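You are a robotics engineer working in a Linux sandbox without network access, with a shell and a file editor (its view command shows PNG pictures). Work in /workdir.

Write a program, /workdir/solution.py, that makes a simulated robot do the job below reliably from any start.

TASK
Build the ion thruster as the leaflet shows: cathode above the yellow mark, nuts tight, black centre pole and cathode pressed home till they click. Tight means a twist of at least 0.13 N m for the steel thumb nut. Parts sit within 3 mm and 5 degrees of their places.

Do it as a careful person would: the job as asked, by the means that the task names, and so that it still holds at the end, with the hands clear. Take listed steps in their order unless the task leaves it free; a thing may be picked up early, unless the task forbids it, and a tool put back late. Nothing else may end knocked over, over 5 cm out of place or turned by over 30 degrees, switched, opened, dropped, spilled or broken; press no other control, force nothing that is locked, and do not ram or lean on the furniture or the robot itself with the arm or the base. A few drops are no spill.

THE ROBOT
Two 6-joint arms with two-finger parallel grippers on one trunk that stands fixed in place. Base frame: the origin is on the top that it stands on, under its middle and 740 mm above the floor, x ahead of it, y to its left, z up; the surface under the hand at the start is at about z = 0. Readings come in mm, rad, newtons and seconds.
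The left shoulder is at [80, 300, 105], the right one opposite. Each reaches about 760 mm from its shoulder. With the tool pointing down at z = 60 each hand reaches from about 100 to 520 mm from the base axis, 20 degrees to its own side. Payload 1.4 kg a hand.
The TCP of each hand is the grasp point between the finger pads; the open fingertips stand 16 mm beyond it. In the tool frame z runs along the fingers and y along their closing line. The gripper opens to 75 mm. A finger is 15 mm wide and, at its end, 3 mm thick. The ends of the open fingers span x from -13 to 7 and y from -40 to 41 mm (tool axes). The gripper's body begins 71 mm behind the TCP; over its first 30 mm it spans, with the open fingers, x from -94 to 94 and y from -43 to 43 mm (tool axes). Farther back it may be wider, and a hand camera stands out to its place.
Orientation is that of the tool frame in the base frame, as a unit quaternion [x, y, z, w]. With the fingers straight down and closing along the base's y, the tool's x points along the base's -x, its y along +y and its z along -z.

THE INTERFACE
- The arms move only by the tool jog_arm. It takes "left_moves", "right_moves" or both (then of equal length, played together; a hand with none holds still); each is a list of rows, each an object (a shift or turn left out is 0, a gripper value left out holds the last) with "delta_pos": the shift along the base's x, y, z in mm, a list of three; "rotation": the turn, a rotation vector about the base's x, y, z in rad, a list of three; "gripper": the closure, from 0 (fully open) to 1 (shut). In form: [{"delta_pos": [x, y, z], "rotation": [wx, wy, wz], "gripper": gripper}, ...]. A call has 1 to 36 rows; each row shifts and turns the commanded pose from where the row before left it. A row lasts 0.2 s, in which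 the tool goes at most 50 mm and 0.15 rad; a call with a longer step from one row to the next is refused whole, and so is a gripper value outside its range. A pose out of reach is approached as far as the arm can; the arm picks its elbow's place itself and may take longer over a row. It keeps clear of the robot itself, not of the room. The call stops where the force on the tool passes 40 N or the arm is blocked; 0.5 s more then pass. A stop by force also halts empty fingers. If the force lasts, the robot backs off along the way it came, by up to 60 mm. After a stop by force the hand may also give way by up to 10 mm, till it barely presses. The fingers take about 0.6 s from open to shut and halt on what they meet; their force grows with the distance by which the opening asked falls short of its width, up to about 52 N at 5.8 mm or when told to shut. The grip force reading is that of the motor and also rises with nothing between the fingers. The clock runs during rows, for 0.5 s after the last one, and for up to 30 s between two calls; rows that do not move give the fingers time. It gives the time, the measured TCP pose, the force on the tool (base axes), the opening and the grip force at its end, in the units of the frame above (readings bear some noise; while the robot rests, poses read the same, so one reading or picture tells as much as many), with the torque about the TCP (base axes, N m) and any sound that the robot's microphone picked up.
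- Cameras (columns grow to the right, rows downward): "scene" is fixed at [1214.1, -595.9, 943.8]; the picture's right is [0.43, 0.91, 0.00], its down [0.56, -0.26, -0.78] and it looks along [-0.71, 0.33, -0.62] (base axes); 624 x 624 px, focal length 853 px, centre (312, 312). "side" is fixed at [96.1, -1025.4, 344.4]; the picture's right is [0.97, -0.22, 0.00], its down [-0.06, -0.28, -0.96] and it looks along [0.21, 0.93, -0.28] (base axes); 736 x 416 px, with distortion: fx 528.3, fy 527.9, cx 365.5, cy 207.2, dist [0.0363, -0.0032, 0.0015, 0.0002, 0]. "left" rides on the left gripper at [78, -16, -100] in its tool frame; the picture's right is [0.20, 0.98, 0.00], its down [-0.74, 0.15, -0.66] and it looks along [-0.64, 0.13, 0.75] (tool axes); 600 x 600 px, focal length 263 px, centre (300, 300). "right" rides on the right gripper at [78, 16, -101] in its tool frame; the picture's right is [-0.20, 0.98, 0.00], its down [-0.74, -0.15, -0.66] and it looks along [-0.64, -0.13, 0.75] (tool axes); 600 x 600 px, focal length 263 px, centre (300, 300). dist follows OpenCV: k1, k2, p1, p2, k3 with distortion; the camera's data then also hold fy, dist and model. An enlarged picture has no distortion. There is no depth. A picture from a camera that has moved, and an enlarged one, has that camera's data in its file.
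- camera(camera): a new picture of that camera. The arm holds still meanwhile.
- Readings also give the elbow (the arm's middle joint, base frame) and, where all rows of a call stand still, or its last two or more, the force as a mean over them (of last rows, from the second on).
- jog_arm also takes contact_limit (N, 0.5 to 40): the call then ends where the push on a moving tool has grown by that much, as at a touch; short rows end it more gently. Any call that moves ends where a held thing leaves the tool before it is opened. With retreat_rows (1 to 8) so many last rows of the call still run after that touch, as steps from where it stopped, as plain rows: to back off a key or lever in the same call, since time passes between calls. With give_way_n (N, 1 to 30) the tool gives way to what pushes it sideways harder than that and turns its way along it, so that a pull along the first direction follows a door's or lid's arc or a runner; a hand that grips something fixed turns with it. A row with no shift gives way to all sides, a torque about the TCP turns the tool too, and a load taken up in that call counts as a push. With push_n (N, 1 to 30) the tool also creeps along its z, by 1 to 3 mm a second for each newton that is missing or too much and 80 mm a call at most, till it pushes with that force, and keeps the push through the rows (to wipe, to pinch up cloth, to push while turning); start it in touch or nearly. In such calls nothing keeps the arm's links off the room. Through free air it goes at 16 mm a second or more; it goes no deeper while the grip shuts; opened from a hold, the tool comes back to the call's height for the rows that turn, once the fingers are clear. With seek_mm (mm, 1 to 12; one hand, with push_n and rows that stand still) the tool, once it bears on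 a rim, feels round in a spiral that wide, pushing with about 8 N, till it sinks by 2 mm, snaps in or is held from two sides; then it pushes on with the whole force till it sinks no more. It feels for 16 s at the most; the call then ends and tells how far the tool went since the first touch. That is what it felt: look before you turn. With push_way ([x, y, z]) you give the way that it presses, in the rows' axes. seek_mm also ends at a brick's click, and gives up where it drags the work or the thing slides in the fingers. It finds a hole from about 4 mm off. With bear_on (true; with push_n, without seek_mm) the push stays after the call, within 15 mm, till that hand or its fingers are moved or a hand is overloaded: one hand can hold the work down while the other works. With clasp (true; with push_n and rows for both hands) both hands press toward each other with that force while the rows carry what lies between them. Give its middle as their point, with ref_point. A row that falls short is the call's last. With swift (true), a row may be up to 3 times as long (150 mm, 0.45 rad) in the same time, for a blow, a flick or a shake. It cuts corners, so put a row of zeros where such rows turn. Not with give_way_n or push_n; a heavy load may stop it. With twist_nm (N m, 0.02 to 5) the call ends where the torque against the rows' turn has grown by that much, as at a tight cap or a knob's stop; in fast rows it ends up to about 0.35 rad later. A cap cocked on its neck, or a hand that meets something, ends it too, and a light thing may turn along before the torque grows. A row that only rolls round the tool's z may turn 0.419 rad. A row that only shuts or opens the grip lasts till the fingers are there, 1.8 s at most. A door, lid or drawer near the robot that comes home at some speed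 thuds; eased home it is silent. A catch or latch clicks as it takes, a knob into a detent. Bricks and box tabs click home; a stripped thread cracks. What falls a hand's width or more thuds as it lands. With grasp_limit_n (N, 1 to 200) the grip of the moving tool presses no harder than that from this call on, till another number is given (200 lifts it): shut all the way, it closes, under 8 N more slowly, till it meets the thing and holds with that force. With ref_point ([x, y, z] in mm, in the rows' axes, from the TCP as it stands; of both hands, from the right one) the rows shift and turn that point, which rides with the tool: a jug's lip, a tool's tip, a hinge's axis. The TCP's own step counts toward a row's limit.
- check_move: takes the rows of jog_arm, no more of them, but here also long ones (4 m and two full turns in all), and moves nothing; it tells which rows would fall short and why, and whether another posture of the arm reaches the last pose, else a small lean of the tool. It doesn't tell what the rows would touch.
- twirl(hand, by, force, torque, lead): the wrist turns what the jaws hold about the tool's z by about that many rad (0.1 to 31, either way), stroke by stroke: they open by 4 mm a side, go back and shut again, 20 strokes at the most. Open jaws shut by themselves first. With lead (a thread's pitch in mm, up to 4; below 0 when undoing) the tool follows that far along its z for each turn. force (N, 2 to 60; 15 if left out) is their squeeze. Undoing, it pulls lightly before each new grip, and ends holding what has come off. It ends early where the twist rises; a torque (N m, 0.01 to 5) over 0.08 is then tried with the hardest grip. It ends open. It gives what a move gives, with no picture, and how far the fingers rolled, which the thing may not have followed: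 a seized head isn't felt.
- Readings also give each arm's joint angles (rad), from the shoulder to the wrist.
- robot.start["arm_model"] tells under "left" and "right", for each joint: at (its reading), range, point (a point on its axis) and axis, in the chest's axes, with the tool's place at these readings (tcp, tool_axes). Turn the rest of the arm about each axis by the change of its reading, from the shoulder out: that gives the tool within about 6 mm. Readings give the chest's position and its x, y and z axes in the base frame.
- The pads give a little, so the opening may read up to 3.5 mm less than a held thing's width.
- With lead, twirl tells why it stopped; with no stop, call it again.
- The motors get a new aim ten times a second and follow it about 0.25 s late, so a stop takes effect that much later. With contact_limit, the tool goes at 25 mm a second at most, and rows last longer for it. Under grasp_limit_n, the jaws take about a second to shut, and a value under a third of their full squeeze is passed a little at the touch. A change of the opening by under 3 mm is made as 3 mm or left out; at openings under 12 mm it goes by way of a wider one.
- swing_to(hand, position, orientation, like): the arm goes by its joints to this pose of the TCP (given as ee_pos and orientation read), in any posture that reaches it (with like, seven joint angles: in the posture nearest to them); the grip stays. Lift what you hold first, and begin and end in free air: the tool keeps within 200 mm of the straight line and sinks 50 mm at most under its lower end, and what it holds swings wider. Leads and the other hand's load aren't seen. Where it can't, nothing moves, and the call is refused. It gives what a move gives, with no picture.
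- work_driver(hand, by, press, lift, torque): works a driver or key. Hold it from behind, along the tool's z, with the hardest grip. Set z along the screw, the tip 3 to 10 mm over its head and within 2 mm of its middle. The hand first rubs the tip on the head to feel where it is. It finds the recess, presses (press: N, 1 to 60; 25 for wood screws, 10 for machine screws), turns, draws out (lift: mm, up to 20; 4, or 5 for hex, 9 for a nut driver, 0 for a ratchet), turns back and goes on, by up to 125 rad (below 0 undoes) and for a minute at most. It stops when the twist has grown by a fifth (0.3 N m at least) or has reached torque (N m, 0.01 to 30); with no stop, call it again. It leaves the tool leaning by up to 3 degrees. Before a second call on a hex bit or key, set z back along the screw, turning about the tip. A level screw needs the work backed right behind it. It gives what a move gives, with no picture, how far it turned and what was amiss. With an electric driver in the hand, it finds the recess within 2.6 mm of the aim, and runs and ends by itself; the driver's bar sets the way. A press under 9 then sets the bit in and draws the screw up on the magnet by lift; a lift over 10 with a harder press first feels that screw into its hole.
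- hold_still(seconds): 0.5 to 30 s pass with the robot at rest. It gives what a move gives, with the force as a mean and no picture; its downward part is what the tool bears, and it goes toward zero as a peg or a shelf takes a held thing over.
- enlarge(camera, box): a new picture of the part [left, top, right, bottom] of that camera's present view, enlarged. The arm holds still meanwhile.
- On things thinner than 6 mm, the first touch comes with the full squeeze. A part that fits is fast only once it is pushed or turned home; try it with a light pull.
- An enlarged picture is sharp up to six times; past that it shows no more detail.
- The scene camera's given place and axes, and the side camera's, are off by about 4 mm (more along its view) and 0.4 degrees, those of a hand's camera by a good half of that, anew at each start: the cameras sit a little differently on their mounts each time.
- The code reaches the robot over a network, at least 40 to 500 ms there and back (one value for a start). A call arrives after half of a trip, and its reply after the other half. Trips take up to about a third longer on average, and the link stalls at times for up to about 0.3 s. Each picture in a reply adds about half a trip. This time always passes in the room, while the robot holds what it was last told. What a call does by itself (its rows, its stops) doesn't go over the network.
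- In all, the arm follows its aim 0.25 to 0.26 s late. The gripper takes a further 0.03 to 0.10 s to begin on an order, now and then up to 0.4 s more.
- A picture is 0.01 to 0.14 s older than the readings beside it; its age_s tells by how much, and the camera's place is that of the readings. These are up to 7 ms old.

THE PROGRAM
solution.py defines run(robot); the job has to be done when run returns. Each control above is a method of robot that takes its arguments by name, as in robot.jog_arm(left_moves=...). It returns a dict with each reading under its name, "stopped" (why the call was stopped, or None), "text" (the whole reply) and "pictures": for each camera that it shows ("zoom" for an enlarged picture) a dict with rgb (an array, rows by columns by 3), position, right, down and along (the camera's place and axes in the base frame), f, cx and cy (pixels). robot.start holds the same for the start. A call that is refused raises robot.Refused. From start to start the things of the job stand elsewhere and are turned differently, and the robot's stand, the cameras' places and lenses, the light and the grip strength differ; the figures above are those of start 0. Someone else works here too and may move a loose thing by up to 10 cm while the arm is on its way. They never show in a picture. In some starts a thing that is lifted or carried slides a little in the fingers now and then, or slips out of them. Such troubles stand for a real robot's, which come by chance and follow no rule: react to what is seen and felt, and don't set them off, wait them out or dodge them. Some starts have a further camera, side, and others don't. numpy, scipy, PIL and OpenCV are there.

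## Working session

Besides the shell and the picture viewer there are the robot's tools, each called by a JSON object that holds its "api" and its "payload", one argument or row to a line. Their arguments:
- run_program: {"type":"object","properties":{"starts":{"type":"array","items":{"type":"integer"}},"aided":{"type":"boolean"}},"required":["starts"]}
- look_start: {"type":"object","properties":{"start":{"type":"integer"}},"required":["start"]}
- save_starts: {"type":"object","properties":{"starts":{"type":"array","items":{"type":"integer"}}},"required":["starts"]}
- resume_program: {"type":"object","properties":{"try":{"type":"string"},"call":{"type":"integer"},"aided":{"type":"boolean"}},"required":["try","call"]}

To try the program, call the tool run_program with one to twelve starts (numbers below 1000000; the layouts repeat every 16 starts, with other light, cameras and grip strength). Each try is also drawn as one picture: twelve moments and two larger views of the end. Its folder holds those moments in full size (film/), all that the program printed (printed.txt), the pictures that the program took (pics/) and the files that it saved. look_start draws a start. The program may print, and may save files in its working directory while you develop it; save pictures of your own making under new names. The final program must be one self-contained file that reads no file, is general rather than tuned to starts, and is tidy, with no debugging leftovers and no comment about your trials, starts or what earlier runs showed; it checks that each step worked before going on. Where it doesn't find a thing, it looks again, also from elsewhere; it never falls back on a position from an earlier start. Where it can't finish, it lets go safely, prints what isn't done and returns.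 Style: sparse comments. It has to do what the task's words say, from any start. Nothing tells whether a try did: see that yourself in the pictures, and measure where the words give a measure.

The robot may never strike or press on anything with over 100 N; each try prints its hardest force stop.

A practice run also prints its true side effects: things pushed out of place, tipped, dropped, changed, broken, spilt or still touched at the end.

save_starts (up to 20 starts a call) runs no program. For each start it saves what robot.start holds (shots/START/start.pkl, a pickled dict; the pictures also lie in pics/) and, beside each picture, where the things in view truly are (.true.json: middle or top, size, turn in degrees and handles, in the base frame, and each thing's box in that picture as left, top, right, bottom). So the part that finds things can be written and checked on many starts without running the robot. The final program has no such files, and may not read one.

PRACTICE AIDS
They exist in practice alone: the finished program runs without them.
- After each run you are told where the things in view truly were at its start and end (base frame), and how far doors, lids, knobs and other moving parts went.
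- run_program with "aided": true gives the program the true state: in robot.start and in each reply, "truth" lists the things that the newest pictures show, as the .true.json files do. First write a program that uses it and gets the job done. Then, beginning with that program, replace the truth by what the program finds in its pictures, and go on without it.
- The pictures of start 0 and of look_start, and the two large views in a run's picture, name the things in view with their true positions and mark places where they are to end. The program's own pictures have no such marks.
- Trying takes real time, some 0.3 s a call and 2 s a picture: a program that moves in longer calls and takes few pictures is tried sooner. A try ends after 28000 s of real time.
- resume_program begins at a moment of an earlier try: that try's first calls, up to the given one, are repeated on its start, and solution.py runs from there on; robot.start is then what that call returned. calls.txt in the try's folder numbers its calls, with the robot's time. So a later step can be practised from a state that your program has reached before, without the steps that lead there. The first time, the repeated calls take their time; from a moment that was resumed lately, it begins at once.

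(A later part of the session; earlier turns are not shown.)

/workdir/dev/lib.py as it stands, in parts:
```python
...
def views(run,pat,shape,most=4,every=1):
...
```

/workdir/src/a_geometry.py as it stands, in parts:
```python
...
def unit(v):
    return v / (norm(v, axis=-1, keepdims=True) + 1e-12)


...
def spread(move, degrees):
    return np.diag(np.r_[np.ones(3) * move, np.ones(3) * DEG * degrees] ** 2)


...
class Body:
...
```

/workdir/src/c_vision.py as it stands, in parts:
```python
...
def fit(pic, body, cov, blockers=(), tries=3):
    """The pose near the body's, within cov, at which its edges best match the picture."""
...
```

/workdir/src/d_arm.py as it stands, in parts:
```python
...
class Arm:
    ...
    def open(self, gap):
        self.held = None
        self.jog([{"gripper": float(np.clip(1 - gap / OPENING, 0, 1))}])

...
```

```bash
cd /workdir && cat dev/hooks.py dev/full.py dev/e dev/tr.sh dev/dbg.sh; echo ------; cat dev/lib.py dev/off.py dev/det.py dev/drop.py; ls dev runs
```

```text
# ================================================================ DEV HOOKS
import pickle as _pk, time as _time, os as _os, sys as _sys, traceback as _tb, base64 as _b64, zlib as _zl, io as _io
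np.set_printoptions(precision=2, suppress=True, linewidth=220)
_D = open('debug.txt', 'w'); _R = None; _T0 = _time.time()
def note(*a): print(f'[{_R.n if _R else 0} {_time.time() - _T0:.0f}s]', *a, file=_D, flush=True)
def _o(T): return offset(T) * [1, 1, 1, 57.3, 57.3, 57.3]


class Recorder:
    def __init__(self, robot, n=0):
        global _R
        _R = self
        self._r, self.start, self.Refused, self.n, self.shots = robot, robot.start, robot.Refused, n, 0
        self._f = open('log.pkl', 'wb')
        self._put('start', {}, robot.start)

    def _put(self, name, args, reply):
        slim = dict(reply)
        slim['pictures'] = {k: {a: b for a, b in v.items() if a != 'rgb'} for k, v in reply.get('pictures', {}).items()}
        _pk.dump((self.n, name, args, slim), self._f); self._f.flush()

    def __getattr__(self, name):
        def call(**args):
            self.n += 1
            try: reply = getattr(self._r, name)(**args)
            except self.Refused as e:
                note('REFUSED', name, e); raise
            self._put(name, args, reply)
            if name not in ('camera', 'enlarge'):
                side = args.get('hand') or ('left' if 'left_moves' in args else 'right')
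                extra = {k: v for k, v in reply.items() if not k.startswith(('left_', 'right_', 'chest')) and k not in ('text', 'time_s', 'pictures', 'truth') and v and 'allow' not in k}
                if 'stopped' in extra: extra['stopped'] = extra['stopped'].replace('; the commanded pose is now the measured one', '').replace('stopped in ', '')[:90]
                opts = {k: (len(v) if k.endswith('moves') else v) for k, v in args.items()}
                note('   ', name, opts, np.array(reply[side + '_ee_pos']), 'F', np.array(reply[side + '_force']), 'M', np.array(reply[side + '_ft_torque']), 'gap', reply[side + '_finger_gap'], reply[side + '_grasp_force'], extra or '')
            return reply
        return call


_SHAPES = {id(k.shape): k.name for k in KINDS}
_fit0, _pic0 = fit, Arm.picture
_os.makedirs('ov', exist_ok=True)
def _picture(self, box=None):
    pic = _pic0(self, box); pic.n = _R.n; return pic
Arm.picture = _picture
def fit(pic, body, cov, blockers=(), tries=3):
    f = _fit0(pic, body, cov, blockers, tries)
    up = [_sys._getframe(i).f_code.co_name for i in (1, 2)]
    if 'scan' not in up and up[0] != 'find_thruster' and '<listcomp>' not in up:
        name = _SHAPES.get(id(body.shape), 'thruster' if isinstance(body.shape, Group) else 'fingers')
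        if 'recheck' not in up or f.score < SURE: note('  fit', up[1], up[0], name, f'{f.score:.2f}/{f.count}', _o(inv(body.pose) @ f.pose), 'at', f.pose[:3, 3].round(1), f'f={pic.f:.0f}')
        if 'recheck' not in up:
            if not hasattr(pic, 'ov'): pic.ov = pic.rgb.copy()
            P, D = visible_edges(pic, Body(body.shape, f.pose), blockers)
            if len(P) > 2:
                uv, t = pic.tangents(apply(f.pose, P), D @ f.pose[:3, :3].T); at, _ = edges_across(pic, uv, t, 3)
                for q, o in zip(uv, np.abs(at).min(1)): cv2.circle(pic.ov, tuple(np.round(q).astype(int)), 1, (0, 255, 0) if o < 1.1 else (255, 0, 0), -1)
            cv2.putText(pic.ov, str(pic.n), (5, 25), 0, 0.8, (255, 255, 0), 2)
            cv2.imwrite(f'ov_{pic.n:04d}.jpg', pic.ov[..., ::-1])
    return f


def _show(v):
    if isinstance(v, Arm): return v.side
    if isinstance(v, Part): return f'{v.kind.name}@{v.middle.round()}'
    if isinstance(v, Seat): return f'seat {v.kind.name}{v.local[:3, 3]}'
    if isinstance(v, Kind): return v.name
    if isinstance(v, Site): return f'site{v.poses[0, :3, 3].round()}'
    if isinstance(v, Option): return 'opt(' + ' '.join(f'{k}={_show(x)}' for k, x in v.__dict__.items() if k not in ('pose', 'tool')) + ')'
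    if isinstance(v, np.ndarray) and v.shape == (4, 4): return str(_o(v).round(1))
    if isinstance(v, (list, tuple)): return '[' + ', '.join(_show(x) for x in v[:16]) + ']'
    if isinstance(v, (float, np.floating)): return f'{v:.2f}'
    if callable(v) or isinstance(v, Picture): return '.'
    return str(v)
def _trace(cls, *names):
    for name in names:
        def wrap(f, name=name):
            def g(self, *a, **k):
                note(name, *map(_show, a))
                try: r = f(self, *a, **k)
                except Trouble as e:
                    note(name, 'TROUBLE', e); raise
                if r is not None: note(name, '->', _show(r))
                return r
            return g
        if hasattr(cls, name): setattr(cls, name, wrap(getattr(cls, name)))
_scan0 = World.scan
def _scan(self, pic):
    old, t = list(self.loose), _time.time(); _scan0(self, pic)
    note(f'scan {_time.time() - t:.1f}s', '+', [f'{_show(p)} {p.score:.2f}' for p in self.loose if p not in old], '-', [_show(p) for p in old if p not in self.loose])
World.scan = _scan
_trace(Builder, *[n for c in (Handler, Builder) for n in c.__dict__ if not n.startswith('_') and n not in ('travel', 'cross', 'lookout', 'site', 'rests', 'sight', 'stance', 'park', 'steps', 'persist', 'descend', 'let_go')])
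_trace(World, 'find_thruster'); _trace(Wrench, 'stroke'); _trace(Fitting, 'insert')
_look0 = Fitting.look
def _look(self):
    r = _look0(self); note('MISS', r, self.miss * [1, 1, 1, 57, 57, 57]); return r
Fitting.look = _look

_GLOBALS = {n: v for n, v in globals().items() if isinstance(v, (Kind, Shape))}
_GLOBALS.update({'shape ' + k.name: k.shape for k in KINDS}); _GLOBALS.update({f'seat{i}': s for i, s in enumerate(SEATS)})
class _P(_pk.Pickler):
    def persistent_id(self, o):
        if isinstance(o, Recorder): return 'robot'
        if isinstance(o, Picture): return 'lens'
        if isinstance(o, (Kind, Shape, Seat)): return next((n for n, v in _GLOBALS.items() if v is o), None)
    def reducer_override(self, o):
        return (eval, (o.__name__,)) if False else NotImplemented
def save(b, tag):
    _sys.modules.setdefault(__name__, type(_sys)(__name__)).__dict__.update({k: v for k, v in globals().items() if isinstance(v, type)})
    f = _io.BytesIO(); _P(f).dump((_R.n, b, [(s.part, s.clicked) for s in SEATS])); open(f'state_{_R.n}_{tag}.bin', 'wb').write(_zl.compress(f.getvalue())); note('SAVED', _R.n, tag)
def restore(robot, blob):
    r = Recorder(robot)
    class U(_pk.Unpickler):
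        def persistent_load(self, n):
            if n == 'robot': return r
            if n == 'lens': return Picture(dict(rgb=np.zeros((600, 600, 3), np.uint8), f=263.1, cx=300, cy=300, right=[1, 0, 0], down=[0, 1, 0], along=[0, 0, 1], position=[0, 0, 0]))
            return _GLOBALS[n]
        def find_class(self, module, name):
            return globals()[name] if not module.startswith(('numpy', 'scipy', 'builtins', 'copyreg')) else super().find_class(module, name)
    r.n, b, seats = U(_io.BytesIO(_zl.decompress(_b64.b64decode(blob)))).load()
    for s, v in zip(SEATS, seats): s.part, s.clicked = v
    return b
STATE = None
def run(robot):
    try:
        if STATE: b = restore(robot, STATE)
        else:
            b = Builder(Recorder(robot)); b.done = 0; b.survey(); save(b, 'survey')
        for step, seat in list(b.steps())[b.done:]:
            b.persist(step, seat); b.done += 1
            save(b, f's{b.done}')
        for arm in b.arms: b.park(arm)
        print('DONE')
    except Exception:
        note(_tb.format_exc()); print(_tb.format_exc()[-120:])
#!/bin/bash
cd /workdir/dev && (echo "from ed import *"; cat) | python -
#!/bin/bash
# tr.sh RUN : troubles and sounds per start
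for d in $(ls -dv /workdir/runs/$1*); do echo "== $(basename $d) $(grep SAVED $d/debug.txt | tail -1 | cut -d' ' -f1-5)"; grep -E "(mount|press|tighten|survey|recover) TROUBLE|'heard'" $d/debug.txt | sed -E "s/ +(jog_arm|hold_still).*'heard': '([a-z, ]*)'.*/ heard \2/; s/ TROUBLE//; s/ [0-9]+s\]/]/" | cut -c1-${2:-80} | tr '\n' ';'; echo; done
#!/bin/bash
# dbg.sh run from to
f=$(ls -d /workdir/runs/$1*|head -1)/debug.txt
awk -v a=${2:-0} -v b=${3:-99999} '/^\[[0-9]+ /{n=substr($1,2)+0} n>=a&&n<=b' $f | sed -E 's/ \{"(left|right) joints allow[^}]*\}//; s/_moves//; s/jog_arm //; s/ +/ /g; s/\[ /[/g; s/ \]/]/g; s/'"'"'//g' | cut -c1-${4:-250}
------
import pickle,json,glob,sys,time
for _f in sorted(glob.glob('/workdir/src/*.py')): exec(compile(open(_f).read(),_f,'exec'))
np.set_printoptions(precision=2,suppress=True,linewidth=200)
def overlay(pic,body,blockers=(),k=1,im=None):
    if im is None: im=cv2.resize(pic.rgb,None,fx=k,fy=k,interpolation=cv2.INTER_CUBIC)
    P,D=visible_edges(pic,body,blockers)
    if len(P)<2: return im
    uv,t=pic.tangents(apply(body.pose,P),D@body.pose[:3,:3].T);at,_=edges_across(pic,uv,t,3)
    for q,o in zip(uv,np.abs(at).min(1)): cv2.circle(im,tuple(np.round((q+.5)*k-.5).astype(int)),1,(0,255,0) if o<1.1 else (255,0,0),-1)
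    return im
def sheet(ims,n,name='a',scale=1):
    h=max(i.shape[0] for i in ims);w=max(i.shape[1] for i in ims);out=np.zeros((h*((len(ims)+n-1)//n),w*n,3),np.uint8)
    for i,im in enumerate(ims): out[i//n*h:i//n*h+im.shape[0],i%n*w:i%n*w+im.shape[1]]=im
    if scale!=1: out=cv2.resize(out,None,fx=scale,fy=scale,interpolation=cv2.INTER_AREA)
    cv2.imwrite(f'/workdir/pics/{name}.png',out[...,::-1])
def fit_dims(make,D,views,fixed,cov,sig=(3,2,1.5,1.2,1,.8,.7,.6,.6),blockers=lambda k:()):
    names=list(D);d=np.array([D[k] for k in names],float);d0=d.copy();nd=len(d);poses=[v[1] for v in views];mk=lambda d:make(**dict(zip(names,d)))
    for s in sig:
        sh=mk(d);shs=[mk(d+1e-4*u) for u in np.eye(nd)];H=np.eye(nd)*2;g=2*(d0-d);sc=[]
        for k,(pic,p0) in enumerate(views):
            f=settle(pic,Body(sh,poses[k]),poses[k],cov,blockers(k),2*s);T=poses[k]=f.pose;sc.append(f.score);eye=apply(inv(T),pic.eye)
            P,Dn=sh.outline(eye);W=apply(T,P);ok=pic.sees(W,blockers(k))&~Body(sh,T).hides(W,pic.eye,-.15)
            uv,t=pic.tangents(W[ok],Dn[ok]@T[:3,:3].T);at,st=edges_across(pic,uv,t,np.ceil(3*s));A=image_rates(pic,T,P[ok],np.c_[t[:,1],-t[:,0]])
            Ps=[q.outline(eye)[0] for q in shs];B=np.array([(((Q-P)[ok]/1e-4)*A[:,:3]).sum(1) if len(Q)==len(P) and np.abs(Q-P).max()<.01 else 0*A[:,0] for Q in Ps]).T
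            w=np.sqrt(st/(st.max(1,keepdims=True)+6))*np.exp(-.5*(at/s)**2);w/=w.sum(1,keepdims=True)+.1;W1=w.sum(1);r=(w*at).sum(1)/(W1+1e-9);q=np.sqrt(W1)
            A=np.vstack([A*q[:,None],np.diag([.01,.01,.01,1,1,1])]);B=np.vstack([B*q[:,None],np.zeros((6,nd))]);r=np.r_[r*q,np.zeros(6)]
            Q=np.linalg.qr(A)[0];B=B-Q@(Q.T@B);H+=B.T@B;g+=B.T@r
        for nme in fixed: i=names.index(nme);H[i,i]+=1e8;g[i]+=1e8*(d0[i]-d[i])
        d=d+np.linalg.solve(H,g)
    print({k:float(round(v,2)) for k,v in zip(names,d)},np.array(sc))
    return mk(d),poses

def load(run):
    out=[];f=open(f'/workdir/runs/{run}/log.pkl','rb')
    while True:
        try: out.append(pickle.load(f))
        except Exception: break
    files=sorted((p for p in glob.glob(f'/workdir/runs/{run}/pics/*.png')),key=lambda p:int(p.split('/')[-1].split('_')[0]))
    rest=[p for p in files if not p.split('/')[-1].startswith('000_')]
    shots=[(k,v) for e in out[1:] for k,v in e[3]['pictures'].items()]
    for k,v in out[0][3]['pictures'].items(): v['file']=f'/workdir/runs/{run}/pics/000_{k}.png'
    if len(rest)!=len(shots): print('picture count differs',len(rest),len(shots))
    for (k,v),p in zip(shots[::-1],rest[::-1]): v['file']=p
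    return out
def with_rgb(entry):
    reply=dict(entry[3]);reply['pictures']={k:dict(v,rgb=np.ascontiguousarray(cv2.imread(v['file'])[...,::-1])) for k,v in reply['pictures'].items()};return reply
def rgb(entry): return list(with_rgb(entry)['pictures'].values())[0]['rgb']
def turn(x,y,z): return nudge(np.array([0,0,0,x,y,z],float))
import re
def views(run,pat,shape,most=4,every=1):
    L={e[0]:e for e in load(run)};V=[]
    for n,m in re.findall(rf'\[(\d+) \d+s\] +fit {pat}.* at \[(.*?)\]',open(f'/workdir/runs/{run}/debug.txt').read())[::every][:most]:
        p=np.array(m.split(),float);pic=Picture(list(with_rgb(L[int(n)])['pictures'].values())[0])
        c=pic.eye+pic.pose[:3,2]*norm(p+shape.middle-pic.eye)-shape.middle
        fs=[fit(pic,Body(shape,shift(*q)),spread(5,3),tries=3) for q in (p,c)];f=max(fs,key=lambda f:f.score*(f.count>100))
        if f.score>.45: V.append((pic,f.pose))
    return V
# offline tools: restore a saved state
from lib import *
import os
_c=os.getcwd();os.makedirs('/tmp/off',exist_ok=True);os.chdir('/tmp/off')
exec(open('/workdir/dev/hooks.py').read())
os.chdir(_c)
def note(*a):
    if VERB: print(*a)
VERB=False
class Dummy:
    start={'pictures':{}};Refused=Exception
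def state(path):
    c=os.getcwd();p=sorted(glob.glob('/workdir/runs/'+path),key=lambda p:int(p.split('/')[-1].split('_')[1]))[-1];os.chdir('/tmp/off');b=restore(Dummy(),_b64.b64encode(open(p,'rb').read()));os.chdir(c);return b
NAME={'small coil':SMALL_COIL,'large coil':LARGE_COIL,'ceramic channel':CHANNEL,'anode ring':RING,'centre pole':POLE,'pole plate':PLATE,'steel thumb nut':NUT,'hollow cathode':CATHODE,'cathode holder':HOLDER}
def flat(t): return [t] if isinstance(t, dict) and 'centre' in t else [x for v in (t.values() if isinstance(t, dict) else t) for x in flat(v)] if isinstance(t, (dict, list)) else []
def shot(b,e):
    arm=next(a for a in b.arms if a.side==e[2]['camera']);pic=Picture(list(with_rgb(e)['pictures'].values())[0]);pic.n=e[0]
    pic.arm,pic.gap,pic.q=arm,OPENING,backward(inv(arm.base)@pic.pose@inv(arm.given_mount));return arm.posed(pic)
def zooms(run):
    return [(int(n),eval(t)) for n,t in re.findall(r'\[(\d+) \d+s\] ZOOM (.*)',open(f'/workdir/runs/{run}/debug.txt').read())]
fit=_fit0
from off import *
import collections
def cases():
    for run in sorted(p.split('/')[-1] for p in glob.glob('/workdir/runs/022*')):
        L={e[0]:e for e in load(run)};b=state(run+'/state*')
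        for n,t in zooms(run): yield run,b,L,n,t
def spots_for(pic,k,z):
    c=k.shape.radius/10;o=pic.eye[:2]
    S=vector(*np.meshgrid(np.arange(-420,420,c)+o[0],np.arange(-420,420,c)+o[1]),z).reshape(-1,3)
    uv=pic.project(S);ok=pic.inside(uv)&(norm(S-pic.eye,axis=1)<480);S,uv=S[ok],uv[ok]
    e=cv2.GaussianBlur(norm(pic.field(2),axis=2)*pic.free,(0,0),k.shape.radius*.5*pic.f/280)
    return S[sample(e,uv[:,None])[:,0]>0.05]
if __name__=='__main__':
    res=collections.defaultdict(list)
    for run,b,L,n,t in cases():
        k=NAME[t['name']];pic=shot(b,L[n-1]);c=np.array(t['centre']);S=spots_for(pic,k,2+k.width/2 if c[2]<40 else 38+k.width/2)
        for KK,PW in ((1,0),(1,.5),(1,1),(3,1)):
            t0=time.time();G=list(tumbled_guesses(pic,k,S,20));r=99
            for i,T in enumerate(G):
                m=apply(T,k.shape.middle);tilt=angle(T[:3,2],UP)/DEG;d=min(abs(tilt-t['tilt']),abs(180-tilt-t['tilt']) if k.reversible or k is POLE else 999)
                if norm(np.cross(m-c,unit(c-pic.eye)))<8 and d<22: r=i;break
            res[KK,PW].append((k.name,r,len(S),time.time()-t0,f'{run[9:]}/{n}'))
    for key,v in res.items():
        print(key,[sum(x[1]<m for x in v) for m in (1,3,8,20,100)],np.mean([x[2] for x in v]),np.mean([x[3] for x in v]))
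    print([(x[0],x[4],x[1]) for x in res[1,.5] if x[1]>7])
def flat(t): return [t] if isinstance(t, dict) and 'centre' in t else [x for v in (t.values() if isinstance(t, dict) else t) for x in flat(v)] if isinstance(t, (dict, list)) else []
def run(robot):
    try:
        b = Builder(Recorder(robot)); b.survey(); w = b.world
        rng = np.random.default_rng(int(abs(robot.start['right_ee_pos'][2]) * 1000 + abs(robot.start['left_ee_pos'][2]) * 10))
        for k in (NUT, POLE, NUT, RING, SMALL_COIL, NUT, LARGE_COIL, CHANNEL, LARGE_COIL, PLATE):
            try:
                part = [p for p in w.loose if p.kind is k][0]
                site = b.site(part)
                way = serve(b.arms, grips_of(k)[np.abs(LEANS) > 0.5], [site]) or serve(b.arms, grips_of(k), [site])
                arm = way.arm
                b.travel(arm, way.stance.above); w.inspect(arm, part); way = serve([arm], way.grip[None], [b.site(part)])
                b.grasp(arm, part, way.grip, way.stance)
                spot = part.middle + rng.uniform(0, 1) ** 2 * (w.origin()[:3, 3] - part.middle)
                want = rng.uniform(50, 170) * DEG; best = None
                for _ in range(3000):
                    T = frame(Rotation.random(random_state=rng).as_matrix(), [spot[0], spot[1], 135]); q = arm.joints(T)
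                    if arm.margin(q) > .1 and lowest(T, hand_shape(OPENING).corners) > 75:
                        c = abs(angle((T @ arm.hold)[:3, 2], UP) - want) + .1 * np.abs(q - arm.q).max()
                        if (not best or c < best[0]) and clearance(arm, q[None], OPENING, w.things() + MOUNTS) > 9: best = c, q
                b.travel(arm, best[1]); arm.follow(between([arm.q, best[1]])[1:]); arm.open(OPENING); arm.rise(150)
            except Exception: note(_tb.format_exc()[-300:]); arm.open(OPENING); arm.rise(150)
        save(b, 'dropped')
        for arm in b.arms:
            done = set()
            for place in sorted(ROUND, reverse=True):
                b.travel(arm, b.lookout(arm, *place)); b.sight(arm)
                r = arm.robot.camera(camera=arm.side)
                for t in flat(r['truth']):
                    c = np.array(t['centre'], float)
                    if any(k.name in t['name'] for k in KINDS if k is not HOLDER) and 'holder' not in t['name'] and arm.view(c[None]).all() and norm(c - arm.tool[:3, 3]) < 330 \
                            and tuple(c // 8) not in done and not any(norm(p.middle - c) < 8 and p.kind is not CATHODE for p in w.loose):
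                        done.add(tuple(c // 8)); arm.zoom(c[None] + rng.uniform(-40, 40, 3) * [1, 1, 0], 100); arm.zoom(c[None], 45); note('ZOOM', t)
        save(b, 'end'); print('DONE')
    except Exception:
        note(_tb.format_exc()); print(_tb.format_exc()[-120:])
dev:
V.pkl
V2.pkl
V3.pkl
ba0.py
bias.py
cath.py
coildim.py
core0.py
dbg.sh
det.py
drop.py
e
e1.py
e2.py
e3.py
e4.py
ed.py
err1.py
err2.py
err3.py
err4.py
exp1.py
exp2.py
exp3.py
exp4.py
exp5.py
exp_base.py
fing1.py
fing2.py
fing3.py
fixdim.py
fixdim2.py
fixdim3.py
full.py
hooks.py
ins.py
jit.py
kin0.py
lay.py
lib.py
nutdim.py
off.py
ov.py
partdim.py
partdim2.py
partdim3.py
partdim4.py
prof.py
sim.py
surv.py
surv2.py
surv3.py
t.py
tr.sh

runs:
002_start3
003_start3
004_start3
005_start3
006_start3
007_start0
008_start0
008_start1
008_start11
008_start12
008_start2
008_start4
008_start6
008_start7
009_start7
010_start0
011_start0
012_start0
013_start0
014_start0
015_start0
016_start0
017_start0
018_start0
019_start0
020_start1
020_start2
020_start3
021_start1
021_start10
021_start11
021_start12
021_start15
021_start2
021_start4
021_start5
021_start6
021_start7
021_start8
021_start9
022_start0
022_start11
022_start13
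022_start14
022_start15
022_start3
022_start4
022_start5
022_start8
022_start9
```

View /workdir/start0/pics/000_scene.png

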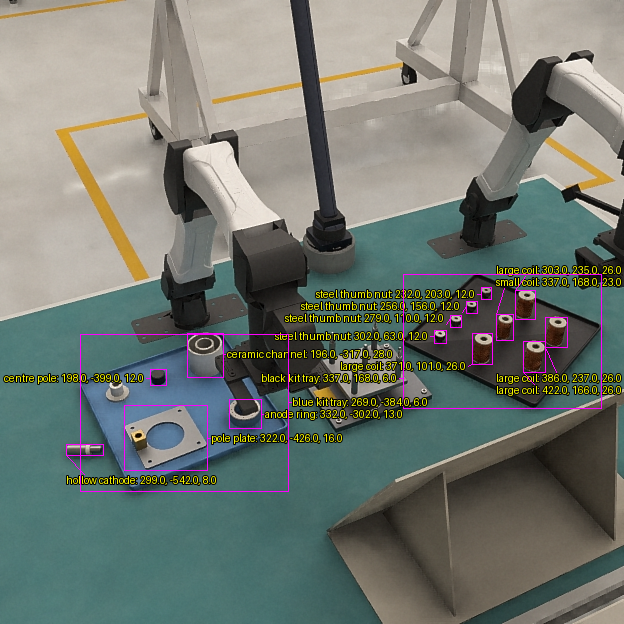

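```bash
cd /workdir && diff bak/src_022/e_finding.py src/e_finding.py | head -70; diff bak/src_022/b_shapes.py src/b_shapes.py | head -80; cat dev/surv3.py; cat dev/bias.py; cat dev/ins.py; ls runs/021_start1 | head -20; cat runs/021_start1/printed.txt | tail -5
```

```text
125,140c125,169
< def lying_guesses(pic, plans, floor):
<     """Poses of the cathode around white patches of the size of its collar."""
<     if 16 not in plans:
<         plans[16] = Plan(pic, 16)
<     plan = plans[16]
<     white = plan.colour.min(2)
<     spots = plan.place(*peaks((cv2.GaussianBlur(white, (0, 0), 2.5) - cv2.GaussianBlur(white, (0, 0), 7)) * plan.shown, 11, 5, 80), 15)
<     spots = np.array([pic.on_level(pic.project(s), floor(s) + 8) for s in spots]).reshape(-1, 1, 3)
<     poses = frame(p=spots) @ yaw(np.arange(0, 360, 6) * DEG) @ pitch(92 * DEG) @ shift(0, 0, -19)
<     poses = poses @ yaw(heading(inv(poses) @ np.r_[pic.eye, 1]))
<     P, D = (a[::2] for a in CATHODE.shape.outline(np.array([300.0, 0.0, 26.0])))
<     R = np.swapaxes(poses[..., :3, :3], -1, -2)
<     scores = support(pic, *pic.tangents(P @ R + poses[..., None, :3, 3], D @ R), 2).mean(-1)
<     best = scores.argmax(1)
<     for i in np.argsort(-scores.max(1))[:6]:
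<         yield from (poses[i, best[i]], poses[i, best[i] - 30])
---
> CELLS = np.stack(np.meshgrid(np.arange(-11, 12), np.arange(-11, 12)), -1).reshape(-1, 2)
> 
> 
> @cache
> def stencils(kind):
>     """The kind's attitudes to the line of sight, and for each how its edges run in the cells of a patch."""
>     attitudes, masks, cell = [], [], kind.shape.radius / 10
>     for tilt, spin in product(np.arange(0, 91 if kind.reversible or kind is PLATE else 181, 15), range(0, 360, 30 if kind is PLATE else 360)):
>         view = pitch((180 - tilt) * DEG) @ yaw(spin * DEG) @ shift(*-kind.shape.middle)
>         eye = apply(inv(view), -250 * UP)
>         P, D = kind.shape.outline(eye)
>         shows = ~kind.shape.hides(P, eye, -0.15)
>         for T in yaw(np.arange(0, 360, 10 if tilt % 180 or kind is PLATE else 360) * DEG) @ view:
>             a, b = (Q[:, :2] / (1 + Q[:, 2:] / 250) / cell for Q in (apply(T, P[shows]), apply(T, (P + 0.1 * D)[shows])))
>             turn = 2 * heading(b - a)
>             share = (1 - np.abs(CELLS[:, None] - a)).clip(0).prod(-1)
>             masks.append((share @ np.c_[np.cos(turn), np.sin(turn)]).ravel())
>             attitudes.append(T)
>     return np.array(attitudes), unit(np.array(masks, np.float32))
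> 
> 
> def tumbled_guesses(pic, kind, spots, most=12):
>     """Poses of the kind in any attitude, with its middle near one of the spots."""
>     attitudes, masks = stencils(kind)
>     cell, rays = kind.shape.radius / 10, unit(spots - pic.eye)
>     across = unit(pic.pose[:3, 0] - (rays + pic.pose[:3, 2]) * (rays @ pic.pose[:3, :1]) / (1 + rays @ pic.pose[:3, 2:3]))
>     axes = np.stack([across, np.cross(rays, across), rays], 1)
>     uv = pic.project(spots)
>     steps = pic.project(spots[:, None] + cell * axes[:, :2]) - uv[:, None]
>     blurs = 2 ** np.log2(0.8 * norm(steps[:, 0], axis=1)).clip(0, 3).round()
>     scores, best = np.zeros(len(spots)), np.zeros(len(spots), int)
>     for blur in np.unique(blurs):
>         chosen = np.nonzero(blurs == blur)[0]
>         for i in np.array_split(chosen, 1 + len(chosen) // 2000):
>             patches = sample(pic.field(blur), uv[i, None] + CELLS @ steps[i]).reshape(len(i), -1)
>             match = patches @ masks.T / (norm(patches, axis=1, keepdims=True) + KK) ** PW
>             scores[i], best[i] = match.max(1), match.argmax(1)
>     for _ in range(min(most, len(spots))):
>         i = scores.argmax()
>         yield frame(axes[i].T, spots[i]) @ attitudes[best[i]]
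>         alike = attitudes[best, :3, 2] @ attitudes[best[i], :3, 2] > 0.87
>         scores *= np.where(norm(spots - spots[i], axis=1) < 5 * cell, 0.93 * ~alike, 1)
> 
> 
> KK, PW = 1.0, 0.5
21,23c21,22
< def round_shape(r, height, rims, flank=None, step=1.5):
<     flank = flank or Cylinder(r, 2, height - 2)
<     return Shape([Cylinder(flank.r, 0, height - 1.5)], rims=rims, flanks=[flank], step=step)
---
> def bevel(r, z, size, out, up=1):
>     return [(r, z - up * size, out, up), (r - out * size, z, 0, up)]
26,28c25,26
< def coil_shape(r, h):
<     rims = [(r - 0.3, h, 0, 1), (r, h - 1.8, 1, 0), *bevel(5.3, h, 1.03, -1), (r, 0.25, 1, 0), (r, 1.7, 1, 0)]
<     return round_shape(r, h, rims, Cylinder(r - 0.25, 3, h - 3), 1.2)
---
> def both_ends(rims, height):
>     return rims + [(r, height - z, out, -up) for r, z, out, up in rims]
31,32c29,31
< def bevel(r, z, size, out):
<     return [(r, z - size, out, 1), (r - out * size, z, 0, 1)]
---
> def coil_shape(r, h):
>     rims = both_ends([(r - 0.3, h, 0, 0), (r, h - 1.75, 1, 0), *bevel(5.3, h, 1.03, -1)], h)
>     return Shape([Tube(r - 0.25, 6.4, 0, h)], rims=rims, flanks=[Cylinder(r - 0.25, 3, h - 3)], step=1.2)
36c35,36
<     rims = [bevel(r, 48, 0.8, out)[0] for r, out in ((28, 1), (24.9, -1), (15, 1), (11.9, -1))] + [(28, 0.5, 1, 0)]
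---
>     rims = [bevel(r, 48, 0.8, out)[0] for r, out in ((28, 1), (24.9, -1), (15, 1), (11.9, -1))]
>     rims += [(28, 0.5, 1, 0), (27.4, 0, 0, -1), (12.4, 0, 0, -1)]
39a40,49
> def ring_shape():
>     rims = both_ends([*bevel(24.5, 18, 1, 1), *bevel(15.6, 18, 1, -1)], 18)
>     return Shape([Tube(24.5, 16.6, 1, 17), Tube(23.5, 16.6, 0, 18)], rims=rims, flanks=[Cylinder(24.5, 2, 16)], step=2)
> 
> 
> def pole_shape():
>     rims = [(11.5, 14.8, 1, 0.3), (10.3, 16, 0, 0), (11.5, 0.3, 0, 0), *bevel(3.3, 0, 0.9, -1, -1)]
>     return Shape([Tube(11.5, 4.3, 0.3, 14.8), Cylinder(10.3, 8, 16)], rims=rims, flanks=[Cylinder(11.5, 2, 14)], step=0.8)
> 
> 
41,42c51,53
<     rims = [(8.2, 16, 0, 1), *bevel(2.75, 16, 0.43, -1), (8.6, 6.5, 1, 0), (5.5, 0.5, 1, 0)]
<     return Shape([Cylinder(8.55, 6.6, 15.2), Cylinder(5.5, 0.5, 7)], rims=rims, flanks=[Cylinder(8.87, 7, 14), Cylinder(5.5, 0.5, 6)], step=0.7)
---
>     rims = [(8.2, 16, 0, 0), (8.6, 6.5, 0, 0), (5.5, 6, 1, -1), *bevel(5.5, 0, 0.5, 1, -1), *both_ends(bevel(2.75, 16, 0.43, -1), 16)]
>     solids = [Cylinder(8.55, 6.6, 15.2), Tube(8.2, 3.2, 6, 16), Tube(5.5, 3.2, 0.5, 7), Tube(5, 3.2, 0, 7)]
>     return Shape(solids, rims=rims, flanks=[Cylinder(8.87, 7, 14), Cylinder(5.5, 0.5, 6)], step=0.7)
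70c81
<     def __init__(self, name, count, shape, height, circles, width, grip):
---
>     def __init__(self, name, count, shape, height, circles, width, grip, reversible=False):
72c83,84
<         self.circles, self.width, self.grip = circles, width, grip
---
>         self.circles, self.width, self.grip, self.reversible = circles, width, grip, reversible
>         self.flip = shift(0, 0, height) @ roll(np.pi)
76,77c88,89
< SMALL_COIL = Kind("small coil", 1, coil_shape(11.5, 38), 38, (11.5, 5.5), 23, 27)
< LARGE_COIL = Kind("large coil", 4, coil_shape(14, 44), 44, (14, 5.5), 28, 31)
---
> SMALL_COIL = Kind("small coil", 1, coil_shape(11.5, 38), 38, (11.5, 5.5), 23, 27, reversible=True)
> LARGE_COIL = Kind("large coil", 4, coil_shape(14, 44), 44, (14, 5.5), 28, 31, reversible=True)
79,81c91,92
< RING = Kind("anode ring", 1, round_shape(24.5, 18, [*bevel(24.5, 18, 1, 1), *bevel(15.6, 18, 1, -1), (24.5, 0.9, 1, 0)], step=2),
<             18, (24, 16), 49, 13)
< POLE = Kind("centre pole", 1, round_shape(11.5, 16, [*bevel(11.5, 16, 1.2, 1), (11.5, 0.3, 1, 0)], step=0.8), 16, (11,), 23, 11.5)
---
> RING = Kind("anode ring", 1, ring_shape(), 18, (24, 16), 49, 13, reversible=True)
> POLE = Kind("centre pole", 1, pole_shape(), 16, (11,), 23, 11.5)
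83c94
< NUT = Kind("thumb nut", 4, nut_shape(), 16, (8.4, 3), 18, 11)
---
> NUT = Kind("thumb nut", 4, nut_shape(), 16, (8.2, 3), 18, 11)
from surv2 import *
import io,contextlib
rec=[]
for run in sys.argv[1:]:
    with contextlib.redirect_stdout(io.StringIO()): w,arms,pics=prepare(run)
    tr=[(NAME[t['name']],np.array(t['centre'])) for t in lay.truth(int(run)) if t['name'] in NAME];print(run,w.easels[0].pose[:2,3],end=' ');t0=time.time();got=set()
    for p in pics:
        if not np.abs(w.belief.x[p.arm.errors]).max()>1e-3: continue
        w.all=[];parts=w.detect(p.arm.posed(p))
        for q in w.all:
            m=[i for i,(k,c) in enumerate(tr) if k is q.kind and norm((q.middle-c)[:2])<15]
            if q.kind is HOLDER and not any(k is HOLDER for k,c in tr) and q.score>.7 and q.ok: m=[-1]
            rec.append((run,p.n,q.kind.name,bool(m),q.score,q.ok,q.range,q in parts,q.middle))
            if q in parts and m: got.add(m[0])
    print('missed',[tr[i][0].name for i in range(len(tr)) if i not in got],round(time.time()-t0,1))
for k in KINDS:
    R=[r for r in rec if r[2]==k.name];T=[r for r in R if r[3]];F=[r for r in R if not r[3]]
    print(k.name,'true',len(T),'score pct',np.percentile([r[4] for r in T],[5,25,50]),'colour-rejected',[(r[0],r[1],round(r[6])) for r in T if not r[5] and r[4]>.6][:8])
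    print('     false accepted',[(r[0],r[1],float(round(r[4],2)),round(r[6]),r[8][:2].round().tolist()) for r in F if r[7]][:10],' top false ok',np.sort([r[4] for r in F if r[5]])[-4:])
import re,glob,sys,numpy as np,collections
np.set_printoptions(precision=2,suppress=True)
num=lambda s:[float(x) for x in re.findall(r'-?\d+\.\d*',s)]
H=collections.defaultdict(list);Z=collections.defaultdict(list);E=collections.defaultdict(list)
for d in sorted(glob.glob(f'/workdir/runs/{sys.argv[1]}*')):
    L=open(d+'/debug.txt').read().split('\n');fresh=False
    for i,l in enumerate(L):
        if 'fit inspect match' in l: last=l
        if 'grasp_limit_n' in l and 'contact_limit' in L[i-1]:
            k=last.split('match ')[1].split(' 0.')[0].split(' 1.')[0];v=num(last.split('match')[1]);fresh=True;Z[k].append([v[0],v[9]])
        if 'fit bring check_hold' in l and fresh:
            k=l.split('check_hold ')[1].split(' 0.')[0].split(' 1.')[0];H[k].append(num(l.split('check_hold')[1])[:7]);fresh=False
        if 'fit g examine' in l:
            k=l.split('examine ')[1].split(' 0.')[0].split(' 1.')[0];v=num(l.split('examine')[1])
            if v[0]>.5: E[k].append(v[:4]+[v[9]])
for k in H: print(k,len(H[k]),'hold',np.median(H[k],0),'sd',np.std(H[k],0)[1:4],'| z',np.median(Z[k],0),'| exam',np.median(E[k],0) if E[k] else '')
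print(np.array(sorted(e[4] for e in E['thumb nut'])))
import re,glob,sys
kind=sys.argv[2]
for d in sorted(glob.glob(f'/workdir/runs/{sys.argv[1]}*')):
    L=open(d+'/debug.txt').read().split('\n');cur=None
    for i,l in enumerate(L):
        if '] mount seat' in l: cur=l.split('seat ')[1]
        if 'MISS' in l and kind in cur and "'contact_limit': 12" not in L[i+1] and 'MISS' not in L[i+1]:
            m=[float(x) for x in re.findall(r'-?\d+\.\d*',l.split('MISS')[1])]
            j=i-1
            while 'jog_arm' not in L[j]: j-=1
            num=lambda s:[float(x) for x in re.findall(r'-?\d+\.\d*',s)]
            p0=num(L[j].split('}')[1])[:3];out=[]
            for k in range(i+1,i+14):
                if k>=len(L):break
                if 'jog_arm' in L[k] and ('contact' in L[k] or 'push' in L[k]):
                    v=num(L[k].split('}')[1]);out.append(f"({v[0]-p0[0]:+.1f} {v[1]-p0[1]:+.1f}) h{m[2]+v[2]-p0[2]:.1f} F{v[5]:.0f}{'!' if 'stopped' in L[k] else ''}")
                if 'examine ->' in L[k] or 'TROUBLE' in L[k] or 'MISS' in L[k]: out.append(L[k].split('] ')[1][-22:]);break
            print(d[-7:],l.split()[0],cur[len(kind):],m[:2],'tilt',m[3:5],' '.join(out))
calls.txt
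debug.txt
film
film.png
log.pkl
ov
ov_0003.jpg
ov_0005.jpg
ov_0008.jpg
ov_0010.jpg
ov_0014.jpg
ov_0016.jpg
ov_0018.jpg
ov_0021.jpg
ov_0023.jpg
ov_0025.jpg
ov_0027.jpg
ov_0029.jpg
ov_0031.jpg
ov_0033.jpg
ion.py", line 1422, in locate
    raise Trouble(f"no {kind.name} was found")
<run_path>.Trouble: no thumb nut was found
```

```bash
cd /workdir/dev && cat > cmp.py <<'EOF'
from lib import *
old={}
for f in sorted(glob.glob('/workdir/bak/src_022/[ab]*.py')): exec(open(f).read(),old)
for nm,key in (('small coil','SMALL_COIL'),('large coil','LARGE_COIL'),('ceramic channel','CHANNEL'),('anode ring','RING'),('centre pole','POLE'),('thumb nut','NUT')):
    k=globals()[key];R=[]
    for run in ('021_start1','021_start2','021_start4','021_start6','021_start8','021_start9'):
        for pic,T in views(run,'inspect match '+nm,k.shape,3):
            a=fit(pic,Body(k.shape,T),spread(2,2));b=fit(pic,Body(old[key].shape,T),spread(2,2))
            r=unit(T[:3,3]-pic.eye);d=(a.pose-b.pose)[:3,3]
            R.append([a.score,b.score,d@r,norm(d-(d@r)*r),norm(T[:3,3]-pic.eye)])
    R=np.array(R);print(nm,len(R),'new/old score, along, across, range',np.median(R,0),R.std(0))
EOF
python cmp.py
```

```text
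small coil 6 new/old score, along, across, range [  0.85   0.89  -0.19   0.06 199.2 ] [ 0.07  0.09  0.04  0.02 76.72]
large coil 10 new/old score, along, across, range [  0.85   0.86  -0.18   0.08 231.57] [ 0.06  0.07  0.09  0.02 68.49]
ceramic channel 12 new/old score, along, across, range [  0.9    0.9    0.     0.   184.75] [ 0.01  0.01  0.    0.   10.88]
anode ring 10 new/old score, along, across, range [  0.94   0.93  -0.03   0.01 165.79] [ 0.02  0.03  0.04  0.01 11.54]
centre pole 8 new/old score, along, across, range [  0.89   0.9    0.01   0.02 163.55] [ 0.04  0.04  0.04  0.01 10.6 ]
thumb nut 8 new/old score, along, across, range [  0.85   0.85  -0.13   0.05 281.26] [ 0.03  0.03  0.14  0.02 17.99]
```

```bash
cd /workdir && for k in "small coil" "ceramic" "anode" "centre pole" "pole plate"; do echo "## $k"; python dev/ins.py 021 "$k" | sed -E 's/tilt \[[^]]*\]//; s/\[ *[0-9. ]+\]//2' | cut -c1-150 | head -13; done; python dev/ins.py 021 "large coil" | grep '!' | wc -l;  python dev/ins.py 021 "large coil" | wc -l
```

```text
## small coil
_start1 [90 [ 0.  0. 38.] [-0.28, 0.39]  (+0.0 +1.0) h40.8 F0 (+0.9 -0.4) h-0.7 F3 examine -> -0.04
start10 [90 [ 0.  0. 38.] [0.25, 0.78]  (-0.2 -0.8) h39.9 F1 (+0.8 -1.3) h0.6 F-1 examine -> 0.03
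start11 [87 [ 0.  0. 38.] [-0.37, -0.36]  (-0.4 +0.9) h38.8 F-0 (-0.1 +0.4) h0.4 F0 examine -> 0.41
start12 [86 [ 0.  0. 38.] [0.17, -0.19]  (-0.2 +0.4) h39.9 F-0 (-0.7 +0.6) h-0.5 F0 examine -> 0.02
start15 [79 [ 0.  0. 38.] [-0.07, -0.48]  (+0.8 +0.0) h39.5 F0 (-0.6 +1.3) h-0.3 F2 examine -> 0.12
_start2 [95 [ 0.  0. 38.] [-0.71, -0.24]  (-0.1 +0.3) h38.3 F-0 (+0.5 +0.7) h2.2 F-0 examine -> 0.04
_start4 [88 [ 0.  0. 38.] [0.12, 0.47]  (+0.4 -0.2) h39.3 F-2 (-0.5 -0.1) h0.3 F-0 examine -> -0.03
_start5 [100 [ 0.  0. 38.] [-0.65, -0.47]  (+0.8 -0.3) h40.1 F0 (+0.7 -0.9) h1.1 F-0 examine -> -0.27
_start6 [86 [ 0.  0. 38.] [-0.22, 0.12]  (+0.1 -0.4) h41.0 F1 (+0.1 +0.6) h-0.3 F4 examine -> 0.29
_start8 [85 [ 0.  0. 38.] [0.03, -0.71]  (+0.4 +0.2) h40.2 F1 (+0.9 +0.6) h0.2 F1 examine -> 0.14
_start9 [110 [ 0.  0. 38.] [-0.57, 0.11]  (-0.5 -0.4) h40.4 F0 (-0.9 -0.8) h-0.6 F3 examine -> 0.23
## ceramic
_start1 [116  channel[ 0.  0. 38.] [-0.26, -0.52]  (+0.1 +1.4) h37.3 F0 (+0.1 +0.5) h0.9 F1 examine -> -0.24
start10 [120  channel[ 0.  0. 38.] [0.41, -0.82]  (-0.9 +0.4) h35.4 F-1 (-1.3 +0.1) h-0.2 F6 examine -> 0.08
start11 [124  channel[ 0.  0. 38.] [0.22, -0.2]  (-0.8 +0.9) h35.4 F-0 (-0.3 -0.4) h0.3 F2 examine -> -0.20
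start12 [112  channel[ 0.  0. 38.] [0.3, -0.49]  (-0.2 +0.0) h35.5 F0 (-0.9 +0.7) h0.8 F0 examine -> 0.23
start15 [108  channel[ 0.  0. 38.] [0.47, -0.11]  (-0.7 -0.6) h35.3 F-0 (-0.8 +0.1) h0.2 F0 examine -> 0.28
_start2 [118  channel[ 0.  0. 38.] [-0.57, -0.26]  (-0.5 -0.5) h36.0 F-0 (-0.8 -0.4) h-0.1 F1 examine -> 0.00
_start4 [111  channel[ 0.  0. 38.] [-0.25, -0.51]  (-0.7 +0.9) h35.5 F-1 (-1.1 +1.6) h0.7 F-1 examine -> -0.04
_start5 [124  channel[ 0.  0. 38.] [0.46, 0.32]  (+0.2 -0.6) h35.9 F-0 (-1.2 +0.5) h1.0 F-0 examine -> -0.07
_start6 [111  channel[ 0.  0. 38.] [-0.06, -0.56]  (-0.6 +0.3) h36.0 F-0 (-0.7 +0.8) h-0.1 F4 examine -> -0.13
_start8 [114  channel[ 0.  0. 38.] [0.07, -0.31]  (+0.0 +0.0) h35.9 F0 (-1.9 +1.3) h0.3 F0 examine -> -0.20
_start9 [132  channel[ 0.  0. 38.] [-0.12, 0.57]  (-0.3 +0.2) h35.6 F-1 (+0.0 +0.3) h0.5 F-0 examine -> -0.17
## anode
_start1 [142  ring[0. 0. 4.] [-0.54, 0.38]  (-0.1 +1.0) h39.3 F0 (+0.0 +0.7) h37.0 F3 examine -> -0.70
start10 [141  ring[0. 0. 4.] [-0.54, -0.37]  (+0.2 +0.2) h40.1 F-0 (-0.5 +1.2) h36.0 F4 examine -> -0.74
start11 [148  ring[0. 0. 4.] [-0.38, 0.31]  (-0.3 -0.4) h39.4 F-0 (+0.7 -0.2) h36.3 F-1 examine -> -0.61
start12 [162  ring[0. 0. 4.] [-0.36, -0.41]  (+0.3 +1.0) h39.6 F0 (-0.2 +0.8) h36.0 F4 examine -> -0.85
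start15 [133  ring[0. 0. 4.] [0.41, 0.54]  (-1.8 +1.0) h38.7 F-0 (-0.7 +0.6) h37.6 F0 examine -> -0.92
_start2 [143  ring[0. 0. 4.] [-0.59, 0.31]  (-0.1 +1.3) h40.3 F-2 (+0.7 +0.3) h35.5 F-1 examine -> -0.56
_start4 [136  ring[0. 0. 4.] [-0.43, 0.08]  (-0.6 -0.7) h40.1 F-1 (+0.5 -0.8) h36.6 F5 examine -> -0.59
_start5 [153  ring[0. 0. 4.] [0.56, 0.03]  (-0.4 -0.6) h38.8 F-0 (+0.2 +0.1) h37.0 F3 examine -> -0.51
_start6 [150  ring[0. 0. 4.] [-0.03, -0.31]  (-0.5 +0.1) h39.9 F0 (+0.2 +0.7) h37.3 F0 examine -> -0.51
_start8 [138  ring[0. 0. 4.] [-0.17, 0.39]  (+0.6 +0.6) h42.0 F1 (-0.1 +0.5) h45.1 F1 .21 -0.17  0.18 -0.3 ]
_start8 [141  ring[0. 0. 4.] [-0.56, 0.25]  (+0.0 +0.3) h40.7 F-2 (-0.4 +1.7) h36.2 F0 examine -> 0.97
_start9 [157  ring[0. 0. 4.] [0.34, 0.64]  (+0.0 -0.2) h39.1 F-0 (+0.4 -0.6) h35.8 F2 examine -> -0.52
## centre pole
_start1 [186 [ 0.  0. 82.] [-0.42, -0.06]  (+1.3 +1.0) h4.4 F1 (+1.2 +0.8) h0.3 F1 examine -> 0.29
start10 [171 [ 0.  0. 82.] [-1.01, 0.04]  (+1.1 +0.4) h5.4 F-1 (+1.5 +0.7) h-0.2 F2 examine -> 0.12
start11 [170 [ 0.  0. 82.] [0.36, -0.1]  (+0.6 +0.7) h4.5 F-0 (+0.9 +0.4) h0.8 F0 examine -> 0.27
start12 [184 [ 0.  0. 82.] [0.04, 0.19]  (+0.2 +0.0) h3.2 F-1 (+0.6 +0.6) h1.2 F0 examine -> 0.26
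_start2 [174 [ 0.  0. 82.] [0.21, 0.12]  (+0.4 +0.2) h4.9 F-0 (+0.4 -0.1) h0.1 F0 examine -> 0.33
_start4 [162 [ 0.  0. 82.] [0.07, 0.41]  (+0.8 +0.2) h3.8 F-0 (+0.9 +0.2) h1.2 F0 examine -> 0.39
_start5 [175 [ 0.  0. 82.] [0.02, 0.25]  (+0.6 +0.5) h4.4 F-1 (+0.7 +0.4) h0.5 F0 examine -> 0.23
_start6 [173 [ 0.  0. 82.] [-0.24, -0.06]  (+0.9 +0.3) h5.0 F1 (+1.0 +1.1) h0.2 F-1 examine -> 0.22
_start8 [165 [ 0.  0. 82.] [-0.59, 0.26]  (+1.0 +0.4) h5.6 F1 (-0.8 +0.0) h8.4 F-0 (+1.9 +0.6) h10.8 F-1 .94  0.07 -0.1  -0.11]
_start8 [173 [ 0.  0. 82.] [0.09, -0.13]  (+0.2 +0.3) h3.6 F-0 (+0.3 +0.4) h1.6 F4 le is not in its place
_start9 [180 [ 0.  0. 82.] [0.19, -0.64]  (-0.4 +0.6) h3.5 F-0 (+0.2 +0.5) h1.5 F1 examine -> 0.47
## pole plate
_start1 [348 [ 0.  0. 82.] [-0.02, 0.56]  (-0.5 +0.3) h14.8 F-1 (-0.7 -0.2) h0.1 F2 examine -> -0.14
start10 [340 [ 0.  0. 82.] [-0.06, 0.16]  (-0.3 +0.1) h14.4 F-1 (-0.1 +0.7) h-0.0 F0 examine -> -0.13
start11 [300 [ 0.  0. 82.] [-0.1, 0.26]  (+0.0 +0.0) h13.6 F-0 (-0.2 -0.1) h-0.4 F-1 examine -> -0.10
start12 [312 [ 0.  0. 82.] [0.35, 0.04]  (+0.3 +0.3) h14.0 F-1 (+0.0 +0.1) h0.0 F-1 examine -> -0.11
_start2 [336 [ 0.  0. 82.] [0.2, 0.48]  (+0.6 -0.2) h13.6 F-1 (-0.7 +0.2) h-0.3 F-2 examine -> -0.22
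_start4 [338 [ 0.  0. 82.] [-0.22, 0.38]  (-0.4 +0.5) h14.7 F-2 (+0.2 -0.6) h-0.2 F-0 examine -> -0.07
_start5 [328 [ 0.  0. 82.] [0.1, -0.18]  (+0.6 -0.3) h14.5 F-2 (-0.3 +0.6) h0.0 F-0 examine -> 0.24
_start6 [311 [ 0.  0. 82.] [-0.02, 0.29]  (+0.3 -0.3) h13.9 F-1 (-0.1 -0.1) h0.1 F-2 examine -> -0.26
_start9 [313 [ 0.  0. 82.] [0.31, 0.46]  (-0.1 -0.2) h13.3 F-2 (-0.2 +0.3) h-0.3 F-1 examine -> 0.05
0
37
```

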